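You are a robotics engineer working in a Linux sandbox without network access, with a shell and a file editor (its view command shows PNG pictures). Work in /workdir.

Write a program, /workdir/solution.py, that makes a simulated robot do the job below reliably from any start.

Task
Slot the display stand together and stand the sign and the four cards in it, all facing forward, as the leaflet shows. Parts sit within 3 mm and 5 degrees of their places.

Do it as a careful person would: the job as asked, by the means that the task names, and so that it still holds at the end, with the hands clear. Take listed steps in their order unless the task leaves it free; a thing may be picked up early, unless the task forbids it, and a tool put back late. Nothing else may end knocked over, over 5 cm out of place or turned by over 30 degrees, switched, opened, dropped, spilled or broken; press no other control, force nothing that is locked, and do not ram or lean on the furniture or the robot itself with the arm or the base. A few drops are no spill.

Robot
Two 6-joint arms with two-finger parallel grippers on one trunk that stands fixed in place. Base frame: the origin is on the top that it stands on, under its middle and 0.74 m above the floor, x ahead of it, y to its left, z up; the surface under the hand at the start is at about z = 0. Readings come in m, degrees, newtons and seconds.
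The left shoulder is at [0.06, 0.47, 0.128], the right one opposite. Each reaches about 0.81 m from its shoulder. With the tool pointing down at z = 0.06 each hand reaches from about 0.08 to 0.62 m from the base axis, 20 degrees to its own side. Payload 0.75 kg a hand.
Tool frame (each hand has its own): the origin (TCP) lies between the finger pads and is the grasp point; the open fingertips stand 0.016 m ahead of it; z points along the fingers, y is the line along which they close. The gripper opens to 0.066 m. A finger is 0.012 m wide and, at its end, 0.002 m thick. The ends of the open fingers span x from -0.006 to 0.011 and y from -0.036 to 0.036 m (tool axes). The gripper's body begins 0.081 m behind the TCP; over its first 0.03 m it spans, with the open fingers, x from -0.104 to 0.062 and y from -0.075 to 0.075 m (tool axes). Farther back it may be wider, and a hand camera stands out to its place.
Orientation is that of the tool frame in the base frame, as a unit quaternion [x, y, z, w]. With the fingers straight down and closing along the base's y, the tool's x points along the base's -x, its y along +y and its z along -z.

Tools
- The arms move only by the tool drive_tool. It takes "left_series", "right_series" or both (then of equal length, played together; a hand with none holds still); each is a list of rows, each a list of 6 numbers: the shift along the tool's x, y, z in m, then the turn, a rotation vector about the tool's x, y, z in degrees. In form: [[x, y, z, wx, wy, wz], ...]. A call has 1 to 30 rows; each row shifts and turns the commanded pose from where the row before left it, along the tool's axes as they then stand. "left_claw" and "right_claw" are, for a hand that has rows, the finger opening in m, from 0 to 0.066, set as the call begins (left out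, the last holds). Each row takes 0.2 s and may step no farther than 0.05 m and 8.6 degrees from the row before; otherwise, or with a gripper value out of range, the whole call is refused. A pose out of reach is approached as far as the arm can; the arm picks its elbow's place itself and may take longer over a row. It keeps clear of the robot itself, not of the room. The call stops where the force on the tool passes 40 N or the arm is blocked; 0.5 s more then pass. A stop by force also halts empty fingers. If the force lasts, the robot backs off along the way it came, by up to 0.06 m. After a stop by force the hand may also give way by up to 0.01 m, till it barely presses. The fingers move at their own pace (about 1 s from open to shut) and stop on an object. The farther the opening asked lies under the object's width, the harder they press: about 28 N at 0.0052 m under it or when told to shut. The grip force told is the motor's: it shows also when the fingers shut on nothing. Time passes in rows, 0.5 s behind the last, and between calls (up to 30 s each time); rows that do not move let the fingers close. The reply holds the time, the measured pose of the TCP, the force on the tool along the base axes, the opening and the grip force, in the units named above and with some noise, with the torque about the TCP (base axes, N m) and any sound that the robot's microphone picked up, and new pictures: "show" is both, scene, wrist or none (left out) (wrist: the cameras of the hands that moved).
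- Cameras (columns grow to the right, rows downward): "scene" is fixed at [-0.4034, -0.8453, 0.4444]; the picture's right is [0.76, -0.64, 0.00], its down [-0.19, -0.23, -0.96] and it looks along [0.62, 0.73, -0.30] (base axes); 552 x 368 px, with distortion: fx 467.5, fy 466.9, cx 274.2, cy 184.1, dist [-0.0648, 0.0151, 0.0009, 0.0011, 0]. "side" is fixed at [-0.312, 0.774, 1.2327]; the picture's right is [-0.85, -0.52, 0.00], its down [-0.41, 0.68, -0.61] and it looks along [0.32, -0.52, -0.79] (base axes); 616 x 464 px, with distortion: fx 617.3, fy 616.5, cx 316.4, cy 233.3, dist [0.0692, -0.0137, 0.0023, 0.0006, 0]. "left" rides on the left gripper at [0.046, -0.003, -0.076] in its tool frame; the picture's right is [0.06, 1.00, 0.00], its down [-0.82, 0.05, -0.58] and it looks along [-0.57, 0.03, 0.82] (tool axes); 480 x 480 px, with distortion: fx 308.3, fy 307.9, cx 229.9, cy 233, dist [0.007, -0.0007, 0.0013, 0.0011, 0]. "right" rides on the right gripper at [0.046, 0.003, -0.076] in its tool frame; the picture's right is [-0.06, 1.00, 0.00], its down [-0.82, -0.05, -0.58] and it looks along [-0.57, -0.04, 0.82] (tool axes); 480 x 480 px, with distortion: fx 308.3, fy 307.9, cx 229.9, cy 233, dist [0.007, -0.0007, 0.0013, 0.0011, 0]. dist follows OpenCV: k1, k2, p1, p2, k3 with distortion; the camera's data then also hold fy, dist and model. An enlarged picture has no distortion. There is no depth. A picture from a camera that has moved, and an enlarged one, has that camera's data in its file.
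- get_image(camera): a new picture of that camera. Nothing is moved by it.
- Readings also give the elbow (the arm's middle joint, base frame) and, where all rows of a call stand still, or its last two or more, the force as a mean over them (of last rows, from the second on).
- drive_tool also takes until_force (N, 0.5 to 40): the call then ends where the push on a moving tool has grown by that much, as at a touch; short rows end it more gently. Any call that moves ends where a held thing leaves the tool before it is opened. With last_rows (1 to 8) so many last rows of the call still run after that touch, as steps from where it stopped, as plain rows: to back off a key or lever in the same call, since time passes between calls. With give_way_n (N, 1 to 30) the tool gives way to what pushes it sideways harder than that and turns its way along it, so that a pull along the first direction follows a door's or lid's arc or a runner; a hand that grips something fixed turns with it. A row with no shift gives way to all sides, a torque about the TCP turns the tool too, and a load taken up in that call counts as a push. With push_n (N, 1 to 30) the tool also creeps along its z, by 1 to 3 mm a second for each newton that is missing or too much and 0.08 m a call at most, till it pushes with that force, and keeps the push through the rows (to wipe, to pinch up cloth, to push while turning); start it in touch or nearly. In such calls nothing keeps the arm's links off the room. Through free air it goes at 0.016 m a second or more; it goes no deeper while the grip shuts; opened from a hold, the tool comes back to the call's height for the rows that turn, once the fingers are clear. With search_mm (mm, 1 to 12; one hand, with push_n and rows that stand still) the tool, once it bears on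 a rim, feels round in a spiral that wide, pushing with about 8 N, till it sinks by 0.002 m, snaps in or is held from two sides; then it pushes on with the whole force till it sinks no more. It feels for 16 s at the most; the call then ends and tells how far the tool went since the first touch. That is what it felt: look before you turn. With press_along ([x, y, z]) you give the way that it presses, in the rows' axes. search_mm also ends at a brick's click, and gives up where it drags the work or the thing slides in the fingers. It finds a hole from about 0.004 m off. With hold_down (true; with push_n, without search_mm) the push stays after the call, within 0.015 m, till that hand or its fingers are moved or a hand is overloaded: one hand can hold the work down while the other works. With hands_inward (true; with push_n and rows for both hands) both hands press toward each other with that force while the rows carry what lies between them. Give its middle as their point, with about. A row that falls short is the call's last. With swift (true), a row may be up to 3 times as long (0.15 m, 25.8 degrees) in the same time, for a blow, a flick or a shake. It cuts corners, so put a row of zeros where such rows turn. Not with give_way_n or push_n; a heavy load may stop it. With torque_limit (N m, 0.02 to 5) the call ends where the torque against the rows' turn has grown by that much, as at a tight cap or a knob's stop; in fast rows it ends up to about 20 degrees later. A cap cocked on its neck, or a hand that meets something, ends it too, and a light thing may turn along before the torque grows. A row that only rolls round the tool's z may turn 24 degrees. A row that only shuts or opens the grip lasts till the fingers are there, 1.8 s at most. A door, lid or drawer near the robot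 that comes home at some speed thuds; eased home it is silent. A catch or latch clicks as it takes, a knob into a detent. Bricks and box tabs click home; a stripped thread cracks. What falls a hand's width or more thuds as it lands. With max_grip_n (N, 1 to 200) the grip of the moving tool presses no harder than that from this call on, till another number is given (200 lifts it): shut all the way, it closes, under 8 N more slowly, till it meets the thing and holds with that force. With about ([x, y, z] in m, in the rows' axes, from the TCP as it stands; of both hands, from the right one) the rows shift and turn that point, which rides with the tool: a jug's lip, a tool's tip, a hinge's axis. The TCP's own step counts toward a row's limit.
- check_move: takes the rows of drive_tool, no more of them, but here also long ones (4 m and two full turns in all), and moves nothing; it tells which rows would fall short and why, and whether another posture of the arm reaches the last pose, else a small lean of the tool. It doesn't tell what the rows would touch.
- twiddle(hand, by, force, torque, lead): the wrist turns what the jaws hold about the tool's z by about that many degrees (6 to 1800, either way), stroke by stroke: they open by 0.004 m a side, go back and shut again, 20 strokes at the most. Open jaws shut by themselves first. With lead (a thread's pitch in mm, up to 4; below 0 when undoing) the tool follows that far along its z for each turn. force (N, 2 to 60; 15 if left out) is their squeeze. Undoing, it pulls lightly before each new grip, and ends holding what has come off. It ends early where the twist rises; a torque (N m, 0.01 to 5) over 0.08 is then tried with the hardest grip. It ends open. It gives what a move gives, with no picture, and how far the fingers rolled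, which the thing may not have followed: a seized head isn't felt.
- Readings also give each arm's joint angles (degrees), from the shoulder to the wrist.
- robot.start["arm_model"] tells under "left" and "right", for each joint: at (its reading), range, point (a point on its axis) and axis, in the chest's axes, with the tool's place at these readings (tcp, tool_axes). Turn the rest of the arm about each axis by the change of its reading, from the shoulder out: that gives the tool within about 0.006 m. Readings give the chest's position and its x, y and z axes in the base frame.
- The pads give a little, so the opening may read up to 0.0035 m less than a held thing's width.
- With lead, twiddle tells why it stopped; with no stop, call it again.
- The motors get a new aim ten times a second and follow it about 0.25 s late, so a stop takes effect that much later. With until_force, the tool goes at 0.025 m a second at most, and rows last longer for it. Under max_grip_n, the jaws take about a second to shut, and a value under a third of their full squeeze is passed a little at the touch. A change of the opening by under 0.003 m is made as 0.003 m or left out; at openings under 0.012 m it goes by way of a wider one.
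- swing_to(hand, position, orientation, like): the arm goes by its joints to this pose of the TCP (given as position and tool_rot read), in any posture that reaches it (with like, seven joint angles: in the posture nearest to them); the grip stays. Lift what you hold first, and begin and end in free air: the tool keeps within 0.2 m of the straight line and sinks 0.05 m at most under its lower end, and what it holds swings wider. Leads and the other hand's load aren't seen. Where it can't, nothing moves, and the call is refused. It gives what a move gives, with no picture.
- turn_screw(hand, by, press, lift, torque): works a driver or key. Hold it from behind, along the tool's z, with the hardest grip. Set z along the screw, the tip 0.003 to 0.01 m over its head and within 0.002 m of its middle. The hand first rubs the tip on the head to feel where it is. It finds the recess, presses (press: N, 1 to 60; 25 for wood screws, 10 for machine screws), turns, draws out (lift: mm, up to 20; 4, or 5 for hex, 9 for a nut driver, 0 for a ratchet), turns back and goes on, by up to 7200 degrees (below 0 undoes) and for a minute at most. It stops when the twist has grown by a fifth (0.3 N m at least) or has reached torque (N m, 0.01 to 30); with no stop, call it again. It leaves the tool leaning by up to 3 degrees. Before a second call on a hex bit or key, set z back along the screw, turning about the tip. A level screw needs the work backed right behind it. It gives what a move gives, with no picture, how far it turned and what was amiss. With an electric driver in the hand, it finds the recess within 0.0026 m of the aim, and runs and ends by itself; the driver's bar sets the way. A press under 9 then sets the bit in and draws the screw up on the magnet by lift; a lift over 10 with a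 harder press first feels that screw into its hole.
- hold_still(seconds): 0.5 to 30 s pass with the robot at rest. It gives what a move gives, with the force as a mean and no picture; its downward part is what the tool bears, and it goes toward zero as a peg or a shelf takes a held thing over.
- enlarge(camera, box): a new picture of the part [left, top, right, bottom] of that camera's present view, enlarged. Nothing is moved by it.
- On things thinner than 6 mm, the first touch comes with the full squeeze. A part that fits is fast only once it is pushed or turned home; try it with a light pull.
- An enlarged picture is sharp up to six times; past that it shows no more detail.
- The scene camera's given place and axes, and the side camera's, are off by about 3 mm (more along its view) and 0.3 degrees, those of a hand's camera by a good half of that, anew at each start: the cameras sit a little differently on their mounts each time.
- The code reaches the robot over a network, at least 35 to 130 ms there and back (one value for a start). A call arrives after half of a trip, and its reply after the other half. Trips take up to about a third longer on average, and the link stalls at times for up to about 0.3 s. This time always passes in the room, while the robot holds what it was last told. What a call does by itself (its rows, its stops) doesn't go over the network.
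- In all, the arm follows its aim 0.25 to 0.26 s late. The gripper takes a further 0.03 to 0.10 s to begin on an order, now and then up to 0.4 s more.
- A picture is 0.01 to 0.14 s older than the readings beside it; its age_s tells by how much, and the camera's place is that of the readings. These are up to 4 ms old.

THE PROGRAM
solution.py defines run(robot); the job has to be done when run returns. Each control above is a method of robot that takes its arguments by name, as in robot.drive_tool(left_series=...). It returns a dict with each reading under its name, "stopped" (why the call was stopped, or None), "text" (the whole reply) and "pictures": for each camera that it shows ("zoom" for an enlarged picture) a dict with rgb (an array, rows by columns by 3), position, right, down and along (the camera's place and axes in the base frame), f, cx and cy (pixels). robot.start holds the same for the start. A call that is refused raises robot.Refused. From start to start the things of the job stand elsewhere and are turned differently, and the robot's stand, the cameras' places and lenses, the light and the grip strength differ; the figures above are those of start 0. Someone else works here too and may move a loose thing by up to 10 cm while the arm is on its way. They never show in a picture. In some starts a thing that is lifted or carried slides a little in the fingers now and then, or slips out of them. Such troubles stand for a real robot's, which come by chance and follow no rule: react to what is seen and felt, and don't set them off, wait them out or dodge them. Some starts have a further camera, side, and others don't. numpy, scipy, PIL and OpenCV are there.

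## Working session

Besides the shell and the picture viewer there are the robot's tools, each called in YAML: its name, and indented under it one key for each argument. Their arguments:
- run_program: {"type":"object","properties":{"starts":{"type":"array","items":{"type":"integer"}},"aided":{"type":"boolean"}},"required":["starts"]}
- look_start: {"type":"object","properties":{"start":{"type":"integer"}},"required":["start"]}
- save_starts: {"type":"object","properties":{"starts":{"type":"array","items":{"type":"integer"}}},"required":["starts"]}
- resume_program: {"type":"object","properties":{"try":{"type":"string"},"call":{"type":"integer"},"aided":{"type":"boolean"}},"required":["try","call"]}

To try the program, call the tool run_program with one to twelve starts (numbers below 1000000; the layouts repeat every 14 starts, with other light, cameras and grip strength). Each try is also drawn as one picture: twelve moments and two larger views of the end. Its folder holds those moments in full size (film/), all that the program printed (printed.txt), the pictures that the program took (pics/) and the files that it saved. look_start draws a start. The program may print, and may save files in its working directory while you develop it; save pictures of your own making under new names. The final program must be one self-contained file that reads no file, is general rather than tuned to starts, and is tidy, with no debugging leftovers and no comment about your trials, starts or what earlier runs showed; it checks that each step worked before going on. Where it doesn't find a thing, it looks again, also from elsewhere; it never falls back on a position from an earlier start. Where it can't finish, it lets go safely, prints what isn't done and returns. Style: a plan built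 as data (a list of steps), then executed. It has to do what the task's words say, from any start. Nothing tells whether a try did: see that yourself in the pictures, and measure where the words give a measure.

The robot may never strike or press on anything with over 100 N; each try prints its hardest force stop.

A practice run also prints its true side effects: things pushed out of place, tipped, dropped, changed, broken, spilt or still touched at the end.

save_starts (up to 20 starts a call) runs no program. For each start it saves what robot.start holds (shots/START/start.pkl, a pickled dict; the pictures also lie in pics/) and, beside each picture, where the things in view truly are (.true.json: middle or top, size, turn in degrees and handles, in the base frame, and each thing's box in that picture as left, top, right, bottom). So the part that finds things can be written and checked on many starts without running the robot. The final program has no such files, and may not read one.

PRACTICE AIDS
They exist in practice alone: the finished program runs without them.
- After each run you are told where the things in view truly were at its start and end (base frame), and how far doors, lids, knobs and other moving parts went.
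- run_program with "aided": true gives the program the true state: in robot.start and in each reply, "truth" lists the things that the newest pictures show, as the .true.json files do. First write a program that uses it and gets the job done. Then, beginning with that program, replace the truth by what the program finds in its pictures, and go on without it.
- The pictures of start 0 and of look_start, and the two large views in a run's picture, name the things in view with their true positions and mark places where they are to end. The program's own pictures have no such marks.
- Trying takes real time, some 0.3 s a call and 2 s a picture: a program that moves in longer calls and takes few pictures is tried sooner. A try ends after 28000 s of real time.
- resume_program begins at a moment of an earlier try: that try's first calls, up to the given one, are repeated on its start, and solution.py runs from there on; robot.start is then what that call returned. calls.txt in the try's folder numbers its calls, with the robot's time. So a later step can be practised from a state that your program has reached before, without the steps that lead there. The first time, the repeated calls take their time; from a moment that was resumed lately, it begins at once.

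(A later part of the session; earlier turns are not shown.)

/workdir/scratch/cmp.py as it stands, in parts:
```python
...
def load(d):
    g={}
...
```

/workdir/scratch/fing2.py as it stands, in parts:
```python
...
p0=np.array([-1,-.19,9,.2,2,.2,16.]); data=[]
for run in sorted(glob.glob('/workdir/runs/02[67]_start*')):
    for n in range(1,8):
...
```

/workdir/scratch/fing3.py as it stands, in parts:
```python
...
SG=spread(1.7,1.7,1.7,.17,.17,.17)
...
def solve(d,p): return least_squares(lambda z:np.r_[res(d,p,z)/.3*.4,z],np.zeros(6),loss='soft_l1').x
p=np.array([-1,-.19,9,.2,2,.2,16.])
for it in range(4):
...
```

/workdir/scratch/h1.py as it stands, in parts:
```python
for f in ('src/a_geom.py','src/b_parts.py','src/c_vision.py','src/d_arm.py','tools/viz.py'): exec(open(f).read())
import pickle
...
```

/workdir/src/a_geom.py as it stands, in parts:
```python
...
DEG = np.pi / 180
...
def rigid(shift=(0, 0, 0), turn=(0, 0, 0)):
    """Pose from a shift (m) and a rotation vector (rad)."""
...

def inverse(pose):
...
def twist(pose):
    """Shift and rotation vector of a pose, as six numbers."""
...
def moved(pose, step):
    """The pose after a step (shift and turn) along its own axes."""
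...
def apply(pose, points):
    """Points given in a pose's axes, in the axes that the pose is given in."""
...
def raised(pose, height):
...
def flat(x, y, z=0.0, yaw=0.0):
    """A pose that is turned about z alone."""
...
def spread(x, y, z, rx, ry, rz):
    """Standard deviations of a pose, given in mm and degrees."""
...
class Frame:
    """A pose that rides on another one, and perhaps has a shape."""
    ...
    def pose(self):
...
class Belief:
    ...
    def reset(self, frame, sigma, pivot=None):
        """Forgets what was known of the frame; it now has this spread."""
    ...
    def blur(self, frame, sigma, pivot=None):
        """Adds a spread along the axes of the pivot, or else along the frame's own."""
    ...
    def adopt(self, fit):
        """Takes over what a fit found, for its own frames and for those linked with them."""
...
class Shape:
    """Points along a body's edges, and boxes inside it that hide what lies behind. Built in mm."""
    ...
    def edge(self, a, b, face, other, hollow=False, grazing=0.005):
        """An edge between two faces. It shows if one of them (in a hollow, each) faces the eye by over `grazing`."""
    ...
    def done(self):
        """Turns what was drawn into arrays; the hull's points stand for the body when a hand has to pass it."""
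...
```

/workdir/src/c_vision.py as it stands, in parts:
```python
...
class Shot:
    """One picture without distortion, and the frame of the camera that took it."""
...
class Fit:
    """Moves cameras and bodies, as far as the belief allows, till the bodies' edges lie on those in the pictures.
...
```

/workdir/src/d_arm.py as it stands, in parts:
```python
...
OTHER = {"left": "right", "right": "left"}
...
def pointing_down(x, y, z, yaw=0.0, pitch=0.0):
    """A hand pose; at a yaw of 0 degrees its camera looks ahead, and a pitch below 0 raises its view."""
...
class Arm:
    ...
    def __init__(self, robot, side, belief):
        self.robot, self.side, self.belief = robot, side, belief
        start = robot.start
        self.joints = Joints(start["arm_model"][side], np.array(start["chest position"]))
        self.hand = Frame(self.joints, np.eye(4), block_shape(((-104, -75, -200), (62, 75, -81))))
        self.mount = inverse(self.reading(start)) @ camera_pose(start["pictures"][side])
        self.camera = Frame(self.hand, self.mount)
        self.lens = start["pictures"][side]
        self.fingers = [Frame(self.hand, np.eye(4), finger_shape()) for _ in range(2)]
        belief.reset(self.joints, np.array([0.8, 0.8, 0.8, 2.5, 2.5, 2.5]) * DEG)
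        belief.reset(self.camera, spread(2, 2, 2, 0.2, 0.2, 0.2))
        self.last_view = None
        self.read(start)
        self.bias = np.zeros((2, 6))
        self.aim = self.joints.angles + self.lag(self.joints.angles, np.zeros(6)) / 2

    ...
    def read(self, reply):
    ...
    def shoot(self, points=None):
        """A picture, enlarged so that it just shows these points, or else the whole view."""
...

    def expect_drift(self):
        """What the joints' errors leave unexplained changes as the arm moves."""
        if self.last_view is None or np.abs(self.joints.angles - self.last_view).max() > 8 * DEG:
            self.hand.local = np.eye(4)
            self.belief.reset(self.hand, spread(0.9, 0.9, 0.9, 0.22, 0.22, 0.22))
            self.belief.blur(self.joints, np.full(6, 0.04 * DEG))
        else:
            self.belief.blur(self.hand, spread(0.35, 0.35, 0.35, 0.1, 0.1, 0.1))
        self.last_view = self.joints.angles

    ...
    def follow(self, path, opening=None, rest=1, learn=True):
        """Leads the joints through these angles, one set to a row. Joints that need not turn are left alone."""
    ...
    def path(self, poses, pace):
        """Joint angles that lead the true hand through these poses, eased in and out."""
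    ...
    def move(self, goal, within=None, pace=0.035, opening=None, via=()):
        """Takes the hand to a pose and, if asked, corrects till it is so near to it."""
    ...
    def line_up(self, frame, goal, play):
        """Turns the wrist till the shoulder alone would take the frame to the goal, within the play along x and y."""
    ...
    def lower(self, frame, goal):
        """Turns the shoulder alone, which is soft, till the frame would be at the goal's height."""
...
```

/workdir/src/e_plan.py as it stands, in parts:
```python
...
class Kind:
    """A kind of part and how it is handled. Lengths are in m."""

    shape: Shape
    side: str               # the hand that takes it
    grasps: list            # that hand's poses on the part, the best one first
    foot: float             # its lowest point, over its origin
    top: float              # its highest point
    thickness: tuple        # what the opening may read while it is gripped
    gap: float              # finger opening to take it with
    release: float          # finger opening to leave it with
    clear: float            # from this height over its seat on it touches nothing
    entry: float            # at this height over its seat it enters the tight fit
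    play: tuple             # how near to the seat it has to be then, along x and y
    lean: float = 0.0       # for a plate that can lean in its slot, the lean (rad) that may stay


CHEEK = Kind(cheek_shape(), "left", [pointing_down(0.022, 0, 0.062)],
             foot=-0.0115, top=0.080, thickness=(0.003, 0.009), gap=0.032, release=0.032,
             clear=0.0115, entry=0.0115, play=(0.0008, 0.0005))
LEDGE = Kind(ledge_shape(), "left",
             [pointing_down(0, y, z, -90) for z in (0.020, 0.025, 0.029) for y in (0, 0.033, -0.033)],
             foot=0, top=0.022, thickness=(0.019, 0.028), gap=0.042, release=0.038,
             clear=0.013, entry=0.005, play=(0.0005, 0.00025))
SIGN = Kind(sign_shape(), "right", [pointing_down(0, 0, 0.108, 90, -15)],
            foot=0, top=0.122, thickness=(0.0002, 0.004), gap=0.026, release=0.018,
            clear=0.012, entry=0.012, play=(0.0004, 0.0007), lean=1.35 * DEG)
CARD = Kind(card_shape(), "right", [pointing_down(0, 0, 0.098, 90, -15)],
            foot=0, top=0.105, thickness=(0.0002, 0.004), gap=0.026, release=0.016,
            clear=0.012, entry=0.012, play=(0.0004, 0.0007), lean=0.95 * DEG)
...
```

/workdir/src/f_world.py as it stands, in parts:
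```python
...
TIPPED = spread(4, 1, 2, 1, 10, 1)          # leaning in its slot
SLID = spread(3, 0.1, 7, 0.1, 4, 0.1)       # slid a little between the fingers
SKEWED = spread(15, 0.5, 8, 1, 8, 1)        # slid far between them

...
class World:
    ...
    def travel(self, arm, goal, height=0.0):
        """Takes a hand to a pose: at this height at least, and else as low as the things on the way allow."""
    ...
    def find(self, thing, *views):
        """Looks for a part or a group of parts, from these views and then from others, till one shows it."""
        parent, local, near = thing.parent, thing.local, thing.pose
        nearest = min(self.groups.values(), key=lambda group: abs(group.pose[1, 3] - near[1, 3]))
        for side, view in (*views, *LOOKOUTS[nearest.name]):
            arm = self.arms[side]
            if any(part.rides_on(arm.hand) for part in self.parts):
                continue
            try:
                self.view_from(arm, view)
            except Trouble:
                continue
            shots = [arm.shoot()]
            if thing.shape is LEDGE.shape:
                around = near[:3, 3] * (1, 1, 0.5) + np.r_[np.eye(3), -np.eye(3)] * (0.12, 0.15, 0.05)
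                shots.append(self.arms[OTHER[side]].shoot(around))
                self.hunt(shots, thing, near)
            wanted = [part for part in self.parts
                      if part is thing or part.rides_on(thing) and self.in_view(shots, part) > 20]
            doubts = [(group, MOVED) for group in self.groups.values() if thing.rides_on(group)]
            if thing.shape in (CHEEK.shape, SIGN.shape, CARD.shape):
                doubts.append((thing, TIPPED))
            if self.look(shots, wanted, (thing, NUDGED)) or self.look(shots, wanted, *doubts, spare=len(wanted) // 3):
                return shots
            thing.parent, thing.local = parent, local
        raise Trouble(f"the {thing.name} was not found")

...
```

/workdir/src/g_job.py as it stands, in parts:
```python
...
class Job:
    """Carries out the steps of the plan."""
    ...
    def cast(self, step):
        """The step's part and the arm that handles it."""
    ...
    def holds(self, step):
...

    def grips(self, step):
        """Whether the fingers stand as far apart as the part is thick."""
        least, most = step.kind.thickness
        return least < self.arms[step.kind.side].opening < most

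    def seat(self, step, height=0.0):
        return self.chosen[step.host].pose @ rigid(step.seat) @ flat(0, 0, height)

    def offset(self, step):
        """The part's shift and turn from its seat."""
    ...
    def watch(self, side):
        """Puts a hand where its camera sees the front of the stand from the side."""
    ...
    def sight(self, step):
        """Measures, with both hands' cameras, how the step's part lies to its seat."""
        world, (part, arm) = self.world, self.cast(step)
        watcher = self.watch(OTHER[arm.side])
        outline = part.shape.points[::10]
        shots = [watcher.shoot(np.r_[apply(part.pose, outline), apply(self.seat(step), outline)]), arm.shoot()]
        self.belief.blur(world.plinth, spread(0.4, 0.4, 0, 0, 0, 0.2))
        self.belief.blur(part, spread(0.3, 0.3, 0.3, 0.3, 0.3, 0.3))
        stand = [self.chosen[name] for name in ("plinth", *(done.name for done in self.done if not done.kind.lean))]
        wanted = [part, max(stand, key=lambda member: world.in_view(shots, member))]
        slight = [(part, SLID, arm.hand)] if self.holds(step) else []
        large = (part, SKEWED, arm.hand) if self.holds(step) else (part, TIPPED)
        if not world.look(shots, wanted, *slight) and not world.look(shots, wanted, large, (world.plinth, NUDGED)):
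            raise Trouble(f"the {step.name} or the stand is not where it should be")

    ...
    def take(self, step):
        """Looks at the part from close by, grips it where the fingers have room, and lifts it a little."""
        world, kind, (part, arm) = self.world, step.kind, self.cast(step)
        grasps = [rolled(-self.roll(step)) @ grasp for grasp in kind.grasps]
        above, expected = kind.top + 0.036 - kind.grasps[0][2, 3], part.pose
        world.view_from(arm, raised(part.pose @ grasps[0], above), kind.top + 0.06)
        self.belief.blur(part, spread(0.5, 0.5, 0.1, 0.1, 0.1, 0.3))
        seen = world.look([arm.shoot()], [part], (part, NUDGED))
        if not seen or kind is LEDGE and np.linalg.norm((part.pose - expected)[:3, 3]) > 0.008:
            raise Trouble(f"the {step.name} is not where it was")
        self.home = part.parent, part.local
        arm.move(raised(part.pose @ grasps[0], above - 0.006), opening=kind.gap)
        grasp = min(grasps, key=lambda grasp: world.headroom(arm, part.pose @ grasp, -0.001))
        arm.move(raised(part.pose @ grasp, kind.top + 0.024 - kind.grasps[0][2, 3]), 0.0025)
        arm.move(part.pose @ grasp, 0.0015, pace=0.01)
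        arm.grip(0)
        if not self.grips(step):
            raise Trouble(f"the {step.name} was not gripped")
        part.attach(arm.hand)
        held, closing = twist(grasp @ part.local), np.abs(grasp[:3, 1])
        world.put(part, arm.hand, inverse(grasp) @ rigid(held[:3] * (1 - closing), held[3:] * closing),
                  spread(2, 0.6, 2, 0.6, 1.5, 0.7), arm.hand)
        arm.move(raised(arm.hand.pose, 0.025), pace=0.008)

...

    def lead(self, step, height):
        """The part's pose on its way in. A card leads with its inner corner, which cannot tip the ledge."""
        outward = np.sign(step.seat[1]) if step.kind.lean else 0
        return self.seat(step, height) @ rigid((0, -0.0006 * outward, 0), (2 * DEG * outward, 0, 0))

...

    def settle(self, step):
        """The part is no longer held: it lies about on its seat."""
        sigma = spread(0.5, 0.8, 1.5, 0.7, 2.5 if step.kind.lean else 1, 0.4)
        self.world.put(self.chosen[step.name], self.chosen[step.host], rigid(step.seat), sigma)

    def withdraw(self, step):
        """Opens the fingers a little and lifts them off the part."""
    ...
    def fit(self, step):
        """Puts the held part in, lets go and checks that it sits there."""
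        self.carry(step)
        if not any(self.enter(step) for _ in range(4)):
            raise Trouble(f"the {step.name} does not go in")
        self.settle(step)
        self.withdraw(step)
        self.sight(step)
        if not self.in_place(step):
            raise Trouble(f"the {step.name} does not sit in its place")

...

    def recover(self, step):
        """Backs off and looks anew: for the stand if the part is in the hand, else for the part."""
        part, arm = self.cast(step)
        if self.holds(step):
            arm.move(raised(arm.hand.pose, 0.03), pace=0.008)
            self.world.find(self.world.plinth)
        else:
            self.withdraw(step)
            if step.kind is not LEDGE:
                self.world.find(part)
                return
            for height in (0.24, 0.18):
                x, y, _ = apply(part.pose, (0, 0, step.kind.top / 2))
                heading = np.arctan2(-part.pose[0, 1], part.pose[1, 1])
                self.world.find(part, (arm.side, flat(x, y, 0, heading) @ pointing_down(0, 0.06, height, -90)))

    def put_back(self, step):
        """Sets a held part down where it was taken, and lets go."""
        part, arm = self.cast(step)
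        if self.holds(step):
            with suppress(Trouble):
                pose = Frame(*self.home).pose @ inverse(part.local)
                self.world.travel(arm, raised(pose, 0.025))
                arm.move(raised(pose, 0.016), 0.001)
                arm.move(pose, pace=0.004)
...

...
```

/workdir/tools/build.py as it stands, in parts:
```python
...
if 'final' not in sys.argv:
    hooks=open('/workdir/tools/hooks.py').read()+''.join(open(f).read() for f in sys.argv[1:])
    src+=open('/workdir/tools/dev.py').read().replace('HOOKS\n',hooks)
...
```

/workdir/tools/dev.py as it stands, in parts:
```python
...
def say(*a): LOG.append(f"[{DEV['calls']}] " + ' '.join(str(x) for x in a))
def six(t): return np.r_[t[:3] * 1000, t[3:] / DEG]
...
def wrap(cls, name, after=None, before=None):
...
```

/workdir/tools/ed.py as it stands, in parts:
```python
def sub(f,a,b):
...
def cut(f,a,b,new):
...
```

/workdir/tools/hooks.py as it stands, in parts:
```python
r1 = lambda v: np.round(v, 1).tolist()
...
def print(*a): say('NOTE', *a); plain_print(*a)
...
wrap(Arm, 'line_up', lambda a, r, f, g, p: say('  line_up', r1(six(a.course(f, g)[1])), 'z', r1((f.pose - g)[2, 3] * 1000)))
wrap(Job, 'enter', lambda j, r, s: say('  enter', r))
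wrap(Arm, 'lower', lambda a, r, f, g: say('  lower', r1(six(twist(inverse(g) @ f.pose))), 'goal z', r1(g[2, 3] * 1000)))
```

```bash
cd /workdir && cat > scratch/fing4.py <<'E'
_s=open('/workdir/scratch/fing3.py').read(); exec(_s[:_s.index('p=np.array')])
p=np.array([-0.957, -0.171, 9.142, 0.234, 1.632, 0.307, 16.009])
cal={}
for d in data: cal.setdefault((d[0],d[1]),[]).append(solve(d,p))
R={}
for run in sorted(glob.glob('/workdir/runs/02[67]_start*')):
    key=run[-2:].strip('t'); seen={}
    if key in('63','64'): continue
    for fn in sorted(glob.glob(run+'/look*.pkl')):
        b=pickle.load(open(fn,'rb')); fr=b['frames']
        if len(b['shots'])!=2: continue
        w=b['wanted'][0]; cam=b['shots'][1][0]
        if fr[w][1]!=fr[cam][1]: continue
        seen[w]=seen.get(w,0)+1
        if seen[w]!=3: continue
        name=fr[w][0].split()[-1]; kind=dict(cheek=CHEEK,ledge=LEDGE,sign=SIGN,card=CARD)[name]
        mount=b['arms'][kind.side]['mount']; true=moved(mount,np.mean(cal[key,kind.side],0)*SG)
        inhand=true@inverse(fr[cam][2])@fr[w][2]
        R.setdefault(name,[]).append(np.r_[six(twist(inhand@kind.grasps[0])),six(twist(fr[w][2]@kind.grasps[0]))[[1,3,5]]])
for k,v in R.items():
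    v=np.array(v); m=np.median(v,0); print(k,len(v),'\n median',m,'\n mad   ',1.48*np.median(np.abs(v-m),0),'\n max   ',np.abs(v-m).max(0))
print(np.array(R['card'])[:,[1,3,5]].T[:,:40])
E
python3 scratch/fing4.py
```

```text
support [ 0.60  0.60  0.62  0.66  0.81]
cheek 44 
 median [ 0.07  0.23 -0.84  0.52  0.21  0.00  0.07  0.38  0.04] 
 mad    [ 1.19  0.10  1.86  0.26  0.40  0.13  0.19  0.20  0.13] 
 max    [ 2.30  0.65  8.69  0.51  1.63  0.34  0.49  0.37  0.26]
ledge 66 
 median [ 0.07  0.13  0.17  0.28 -0.24 -0.03 -0.01  0.13 -0.00] 
 mad    [ 0.62  0.10  1.18  0.27  0.23  0.17  0.12  0.29  0.15] 
 max    [ 33.58   0.77   8.97   2.53   3.35   0.66   0.37   2.44   0.48]
sign 22 
 median [-0.48  0.04 -1.47 -0.19  0.14 -0.11  0.37  0.01 -0.11] 
 mad    [ 1.27  0.36  1.56  0.29  0.27  0.18  0.42  0.36  0.22] 
 max    [ 2.75  1.70  2.67  0.71  0.45  0.34  1.94  0.88  0.50]
card 88 
 median [-0.20 -0.18 -0.86 -0.14  0.28  0.07  0.08  0.09  0.12] 
 mad    [ 1.13  0.12  1.38  0.20  0.33  0.17  0.22  0.27  0.18] 
 max    [ 6.15  1.85  7.85  0.60  1.07  0.37  1.24  0.66  0.44]
[[-0.20 -0.33 -0.04 -0.42 -0.47 -0.32 -0.15 -0.25 -0.12 -0.32 -0.11 -0.21 -0.08 -0.18 -0.11 -0.22 -0.24 -0.19 -0.12  1.67 -0.16 -0.10 -0.14 -0.23 -0.14 -0.30 -0.18 -0.23 -0.30 -0.25 -0.23 -0.27 -0.16 -0.26 -0.06 -0.25
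  -0.08 -0.08 -0.03  0.02]
 [ 0.10 -0.20 -0.11  0.10 -0.37 -0.56 -0.31 -0.37 -0.16 -0.32 -0.01 -0.19 -0.36 -0.41 -0.10 -0.34 -0.06 -0.24 -0.12  0.42 -0.12 -0.28 -0.19 -0.11 -0.02 -0.36 -0.06 -0.18 -0.28 -0.74 -0.25 -0.42  0.07 -0.34  0.01 -0.14
  -0.33  0.10  0.01  0.02]
 [ 0.04  0.23 -0.19  0.31  0.28 -0.05 -0.16 -0.21  0.08  0.27 -0.05  0.07  0.04  0.05  0.00  0.09  0.40  0.05  0.06  0.00  0.32  0.02  0.13  0.04 -0.01  0.18 -0.00  0.12 -0.02 -0.13 -0.15 -0.21  0.14  0.26 -0.12  0.17
   0.29  0.44  0.01 -0.02]]
```

```bash
cd /workdir && grep -v "line_up\|lower" runs/027_start63/log.txt | tail -22 | cut -c1-190; grep "inhand" runs/027_start63/log.txt | tail -75 | awk 'NR%9==0' | cut -c1-120
```

```text
[1077]   offset [-1.6, -2.0, 16.5, 1.6, -0.5, 1.5] inhand [-14.5, -32.2, 10.5, -24.2, 2.4, 4.8]
[1093] look131 OK 2.0s z2=36 plin:26/11 chee:50/31 chee:39/80 ledg:51/49 *ledg:50/183 ledg:58/116 *purp:64/148 mv [-1.0, -0.3, 0.5, -0.3, -0.2, 0.7]
[1093]   offset [-1.1, -2.8, 11.4, 1.1, -0.6, 0.5] inhand [-14.4, -32.6, 10.8, -24.3, 1.8, 5.4]
[1093]   enter False
[1094]   move right [197.6, 11.8, 183.9] err [0.6, -1.4, -0.7, 0.0, 0.2, 0.0]
[1095]   move right [198.5, 11.7, 178.8] err [0.4, 0.7, -1.1, -0.1, 0.1, -0.6]
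[1097] look132 OK 1.8s z2=49 WIDE plin:15/12 chee:39/30 chee:35/72 ledg:60/58 *ledg:45/230 ledg:35/117 *purp:62/143 mv [1.3, 0.3, 4.5, 0.8, 0.2, -0.6]
[1097]   offset [-0.7, -2.7, 20.5, 2.2, -0.1, 0.7] inhand [-14.1, -30.8, 13.3, -23.6, 2.2, 4.9]
[1114] look133 OK 1.9s z2=46 plin:25/10 chee:17/29 chee:41/68 ledg:67/49 *ledg:55/205 ledg:45/116 *purp:66/145 mv [-2.2, -0.1, -0.4, -0.1, 0.7, 0.6]
[1114]   offset [-1.4, -0.0, 14.9, 2.0, 0.3, 0.4] inhand [-13.9, -29.9, 13.9, -23.5, 2.6, 5.3]
[1114]   enter False
[1114] NOTE purple card, attempt 9: the purple card does not go in
[1115]   move right [20.6, -310.7, 122.8] err [-1.2, -2.0, 1.8, 0.6, -0.3, 1.3]
[1120]   move right [20.6, -310.7, 113.8] err [-0.2, -0.9, 0.9, 0.5, 0.0, 0.4]
[1121]   move right [20.6, -310.7, 97.8] err [-11.6, 5.0, -6.0, -1.6, -2.1, 0.5]
[1122]   grip 0.0065 0.0067 0.0
[1123]   grip 0.016 0.0158 0.1
[1124]   move right [19.7, -309.7, 145.6] err [0.8, 0.0, -0.4, -0.2, 0.0, -0.1]
[1124] NOTE Stopped: the purple card could not be fitted
[1124] NOTE Not done: sign, purple card, yellow card, green card, pink card
[1124] left errors [ 0.16 -0.26 -0.13 -0.72  0.56 -0.87] mount [ 0.15  0.22 -0.42  0.17  0.13  0.10] bias [-0.35 -0.01 -0.14  0.31  0.04 -0.42 -0.18 -0.16  0.06  0.26  0.16 -0.17]
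[1124] right errors [-0.12 -0.05 -0.17  1.39 -0.56 -0.17] mount [-0.61 -1.63 -2.33 -0.09  0.00  0.02] bias [-0.26 -0.01 -0.37  0.83  0.68 -0.46  0.12  0.53  0.55  0.23  0.55 -0.00]
[365]   offset [2.1, -2.4, 19.3, 2.0, -0.3, -0.3] inhand [-3.3, -9.1, 3.2, -6.7, 0.5, 0.6]
[467]   offset [1.3, -2.2, 17.5, 1.9, -0.5, -0.4] inhand [-5.4, -11.0, 3.4, -8.8, 1.4, 1.2]
[580]   offset [1.4, -2.4, 18.7, 1.2, -1.0, -0.1] inhand [-7.7, -9.7, 4.3, -9.0, 2.0, 1.6]
[672]   offset [-0.5, -4.3, 14.7, 1.3, 0.1, -0.1] inhand [-9.4, -7.2, 4.6, -8.2, 2.2, 2.0]
[771]   offset [0.8, -3.0, 19.3, 0.9, -0.9, -0.3] inhand [-10.2, -8.2, 6.5, -10.2, 1.3, 2.8]
[863]   offset [-0.2, -1.1, 18.2, 1.8, -0.2, 0.4] inhand [-11.7, -15.2, 7.8, -15.8, 2.4, 2.9]
[969]   offset [-2.3, -0.9, 14.0, 2.1, -1.0, 2.1] inhand [-13.8, -26.0, 7.0, -21.1, 2.3, 4.7]
[1077]   offset [-1.6, -2.0, 16.5, 1.6, -0.5, 1.5] inhand [-14.5, -32.2, 10.5, -24.2, 2.4, 4.8]
```

```bash
cd /workdir && python3 - <<'E'
exec(open('/workdir/tools/ed.py').read())
open('/workdir/src/b_parts.py','a').write('''

def jaws_shape():
    """The outline of the wide open fingers, as their hand's camera sees it."""
    shape = Shape()
    lines = [((-1, 33, 16), (-8.65, 33, -29)), ((-1, 33, 16), (8, 33, 16)), ((9.15, 34.6, 15), (19.7, 48.45, -30))]
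    for line, side in product(lines, (-1, 1)):
        shape.edge(*np.multiply(line, (1, side, 1)), (0, 0, -1), (0, 0, -1))
    return shape.done()
''')
f='src/d_arm.py'
sub(f,'''        belief.reset(self.joints,''','''        self.jaws = Frame(self.hand, np.eye(4), jaws_shape())
        belief.reset(self.jaws, spread(0.4, 0.1, 0.4, 0.3, 0.5, 0.2))
        belief.reset(self.joints,''')
sub(f,'''    def expect_drift(self):
''','''    def gauge(self, shot):
        """Learns from a shot of the wide open fingers how the camera sits on the hand."""
        fit = Fit(self.belief, [shot], [self.jaws], []).run(40)
        if fit.support[self.jaws] > 0.6:
            self.belief.adopt(fit)

    def expect_drift(self):
''')
f='src/f_world.py'
sub(f,'''            shots = [arm.shoot()]
''','''            shots = [arm.shoot()]
            arm.gauge(shots[0])
''')
sub(f,'SLID = spread(3, 0.1, 7, 0.1, 4, 0.1)       #','SLID = spread(3, 0.02, 7, 0.1, 4, 0.1)      #')
sub(f,'SKEWED = spread(15, 0.5, 8, 1, 8, 1)        #','SKEWED = spread(15, 0.2, 8, 1, 8, 1)        #')
f='src/e_plan.py'
sub(f,'''    thickness: tuple        # what the opening may read while it is gripped
''','''    wobble: float           # how far (degrees) it may tilt between the finger pads
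''')
sub(f,'thickness=(0.003, 0.009)','wobble=0.6'); sub(f,'thickness=(0.019, 0.028)','wobble=0.7')
s=open('/workdir/'+f).read().replace('thickness=(0.0002, 0.004)','wobble=0.3'); open('/workdir/'+f,'w').write(s)
f='src/g_job.py'
cut(f,'    def grips(self','    def seat(self','''    def grips(self, step):
        """Whether the fingers stand as far apart as the part is wide between them, less what the pads give."""
        part, arm = self.cast(step)
        across = np.abs(arm.hand.pose[:3, 1] @ part.pose[:3, :3]).argmax()
        width = np.ptp(part.shape.points[:, across])
        return max(width - 0.0021, 0.0002) < arm.opening < width + 0.001

''')
sub(f,'''        self.belief.blur(part, spread(0.3, 0.3, 0.3, 0.3, 0.3, 0.3))
''','''        if self.holds(step):
            self.belief.blur(part, spread(0.3, 0.02, 0.3, step.kind.wobble / 3, 0.3, step.kind.wobble / 3), arm.hand)
            slight, large = [(part, SLID, arm.hand)], (part, SKEWED, arm.hand)
        else:
            self.belief.blur(part, spread(0.3, 0.3, 0.3, 0.3, 0.3, 0.3))
            slight, large = [], (part, TIPPED)
''')
sub(f,'''        slight = [(part, SLID, arm.hand)] if self.holds(step) else []
        large = (part, SKEWED, arm.hand) if self.holds(step) else (part, TIPPED)
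''','')
sub(f,'spread(2, 0.6, 2, 0.6, 1.5, 0.7), arm.hand)','spread(2, 0.2, 2, kind.wobble, 1.5, kind.wobble), arm.hand)')
cut(f,'    def lead(self','    def settle(self','''    def lead(self, step, height, shift=0.0):
        """The part's pose on its way in, shifted so far toward one finger.

        A card leads with its inner corner, which cannot tip the ledge.
        """
        outward = np.sign(step.seat[1]) if step.kind.lean else 0
        aside = shift * step.kind.grasps[0][:3, 1] - (0, 0.0006 * outward, 0)
        return self.seat(step, height) @ rigid(aside, (2 * DEG * outward, 0, 0))

    def over(self, step, height, shift=0.0, ahead=0.0, aside=0.0):
        """The hand's pose that holds the part on its way in, or so far in front of and beside that."""
        return self.lead(step, height, shift) @ flat(-ahead, aside) @ inverse(self.chosen[step.name].local)

    def carry(self, step):
        """Takes the part over its seat, a little off so that the hand's camera sees both."""
        kind, arm = step.kind, self.arms[step.kind.side]
        self.watch(OTHER[arm.side])
        aside = 0.006 if arm.side == "left" else -0.006
        self.world.travel(arm, self.over(step, kind.clear + 0.023, ahead=0.012, aside=aside))
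        self.sight(step)

    def enter(self, step, shift):
        """Leads the part's foot into its fit and tells whether it went in."""
        kind, (part, arm) = step.kind, self.cast(step)
        foot = Frame(part, flat(0, 0, kind.foot))
        mouth = kind.foot + kind.entry
        arm.move(self.over(step, kind.clear + 0.011, ahead=0.001), 0.002)
        arm.move(self.over(step, kind.entry + 0.006), pace=0.004)
        self.sight(step)
        for press in (0.003, 0.004, 0.005, 0.006, 0.007, 0.008):
            arm.line_up(foot, self.lead(step, mouth, shift), kind.play)
            arm.lower(foot, self.lead(step, mouth - press, shift))
            if self.offset(step)[2] < kind.entry - 0.003:
                arm.follow(arm.path([self.over(step, -0.002, shift)], 0.003), learn=False)
                break
        self.sight(step)
        return self.offset(step)[2] < 0.55 * kind.entry

''')
sub(f,'any(self.enter(step) for _ in range(4))','any(self.enter(step, shift) for shift in (0, 0, 0.0013, -0.0013))')
cut(f,'    def recover(self','    def put_back(self','''    def recover(self, step):
        """Backs off and looks anew: for the stand if the part is in the hand, else for the part.

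        A ledge in the hand is also set down again, to be taken afresh.
        """
        part, arm = self.cast(step)
        if self.holds(step):
            arm.move(raised(arm.hand.pose, 0.03), pace=0.008)
            self.world.find(self.world.plinth)
        if step.kind is LEDGE:
            self.put_back(step)
            for height in (0.24, 0.18):
                x, y, _ = apply(part.pose, (0, 0, step.kind.top / 2))
                heading = np.arctan2(-part.pose[0, 1], part.pose[1, 1])
                self.world.find(part, (arm.side, flat(x, y, 0, heading) @ pointing_down(0, 0.06, height, -90)))
        elif not self.holds(step):
            self.withdraw(step)
            self.world.find(part)

''')
sub(f,'''        """Sets a held part down where it was taken, and lets go."""''','''        """Lets go of the part; if the hand still holds it, then where it was taken."""''')
s=open('/workdir/tools/hooks.py').read().replace("lambda j, r, s: say('  enter', r)","lambda j, r, s, sh: say('  enter', r, sh)")
s+='''wrap(Arm, 'gauge', lambda a, r, s: say('  gauge', a.side, r1(six(twist(inverse(a.mount) @ a.camera.local))), 'jaws', r1(six(twist(a.jaws.local)))))
'''
open('/workdir/tools/hooks.py','w').write(s)
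E
awk 'length>120{print FILENAME":"FNR": "length}' src/*.py
cat > scratch/g.py <<'E'
exec(open('/workdir/tools/replay.py').read())
S=[]
for run in sorted(glob.glob('/workdir/runs/02[67]_start*')):
    for n in range(1,8):
        b=pickle.load(open(f'{run}/look{n:03d}.pkl','rb'))
        class R: start=b['start']
        j=Job(R); a=j.arms['left' if n<5 else 'right']; c,f,ce,png=b['shots'][0]
        s=Shot(dict(f=f,cx=ce[0],cy=ce[1],rgb=cv2.imdecode(png,1)),a.camera)
        fit=Fit(j.belief,[s],[a.jaws],[]).run(40); j.belief.adopt(fit)
        S.append((fit.support[a.jaws],fit.seen[a.jaws],*six(twist(inverse(a.mount)@a.camera.local))))
S=np.array(S).reshape(-1,7,8); print(np.percentile(S[:,:,0],[0,5,25,50,100]),S[:,:,1].min())
print('spread within a start',np.abs(S[:,:4,2:]-S[:,:4,2:].mean(1,keepdims=True)).max((0,1)),np.abs(S[:,4:,2:]-S[:,4:,2:].mean(1,keepdims=True)).max((0,1)))
E
python3 scratch/g.py
```

```text
[ 0.82  0.87  0.91  0.94  0.99] 48.0
spread within a start [ 0.07  0.13  0.23  0.02  0.04  0.05] [ 0.14  0.21  0.41  0.02  0.05  0.08]
```

```bash
cd /workdir && ls && wc -l src/* && cat tools/build.py && cat tools/brief.sh
```

```text
exp
old
pics
runs
scratch
shots
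solution.py
src
start0
tools
  222 src/a_geom.py
   92 src/b_parts.py
  298 src/c_vision.py
  238 src/d_arm.py
   81 src/e_plan.py
  194 src/f_world.py
  337 src/g_job.py
 1462 total
import sys,glob
src=''.join(open(f).read() for f in sorted(glob.glob('/workdir/src/*.py')))
if 'final' not in sys.argv:
    hooks=open('/workdir/tools/hooks.py').read()+''.join(open(f).read() for f in sys.argv[1:])
    src+=open('/workdir/tools/dev.py').read().replace('HOOKS\n',hooks)
open('/workdir/solution.py','w').write(src)
compile(src,'solution.py','exec')
#!/bin/bash
for d in /workdir/runs/$1_start*; do echo "## $(basename $d)"; grep -h "===== \|STOPPED\|SOUND\|FAIL\|WIDE\|enter False\|leans\|NOTE" $d/log.txt | python3 -c "
import sys,re
out=[]
for l in sys.stdin:
    n,t=re.match(r'\[(\d+)\]\s*(.*)',l).groups()
    if 'leans' in t: out.append('L'+str(list(eval(t[6:]).values())).replace(' ',''))
    elif 'enter False' in t: out.append('F')
    elif t.startswith('===== straighten'): out.append('S:'+t.split()[2])
    elif t.startswith('====='): out.append(t[6:].replace(' card','').replace(' cheek','C').replace(' ledge','L'))
    elif 'WIDE' in t and 'FAIL' not in t:
        if int(n)>14: out.append(t.split()[0]+':wide'+(t[t.index('mv')+3:].replace(' ','') if 'mv' in t else ''))
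    elif 'FAIL' in t: out.append(t.split()[0]+':FAIL')
    else: out.append('['+n+']'+t[:90].split(';')[0])
print(' '.join(out))
"; tail -8 $d/log.txt | grep -h "Error\|Trouble" | cut -c1-200; done
```

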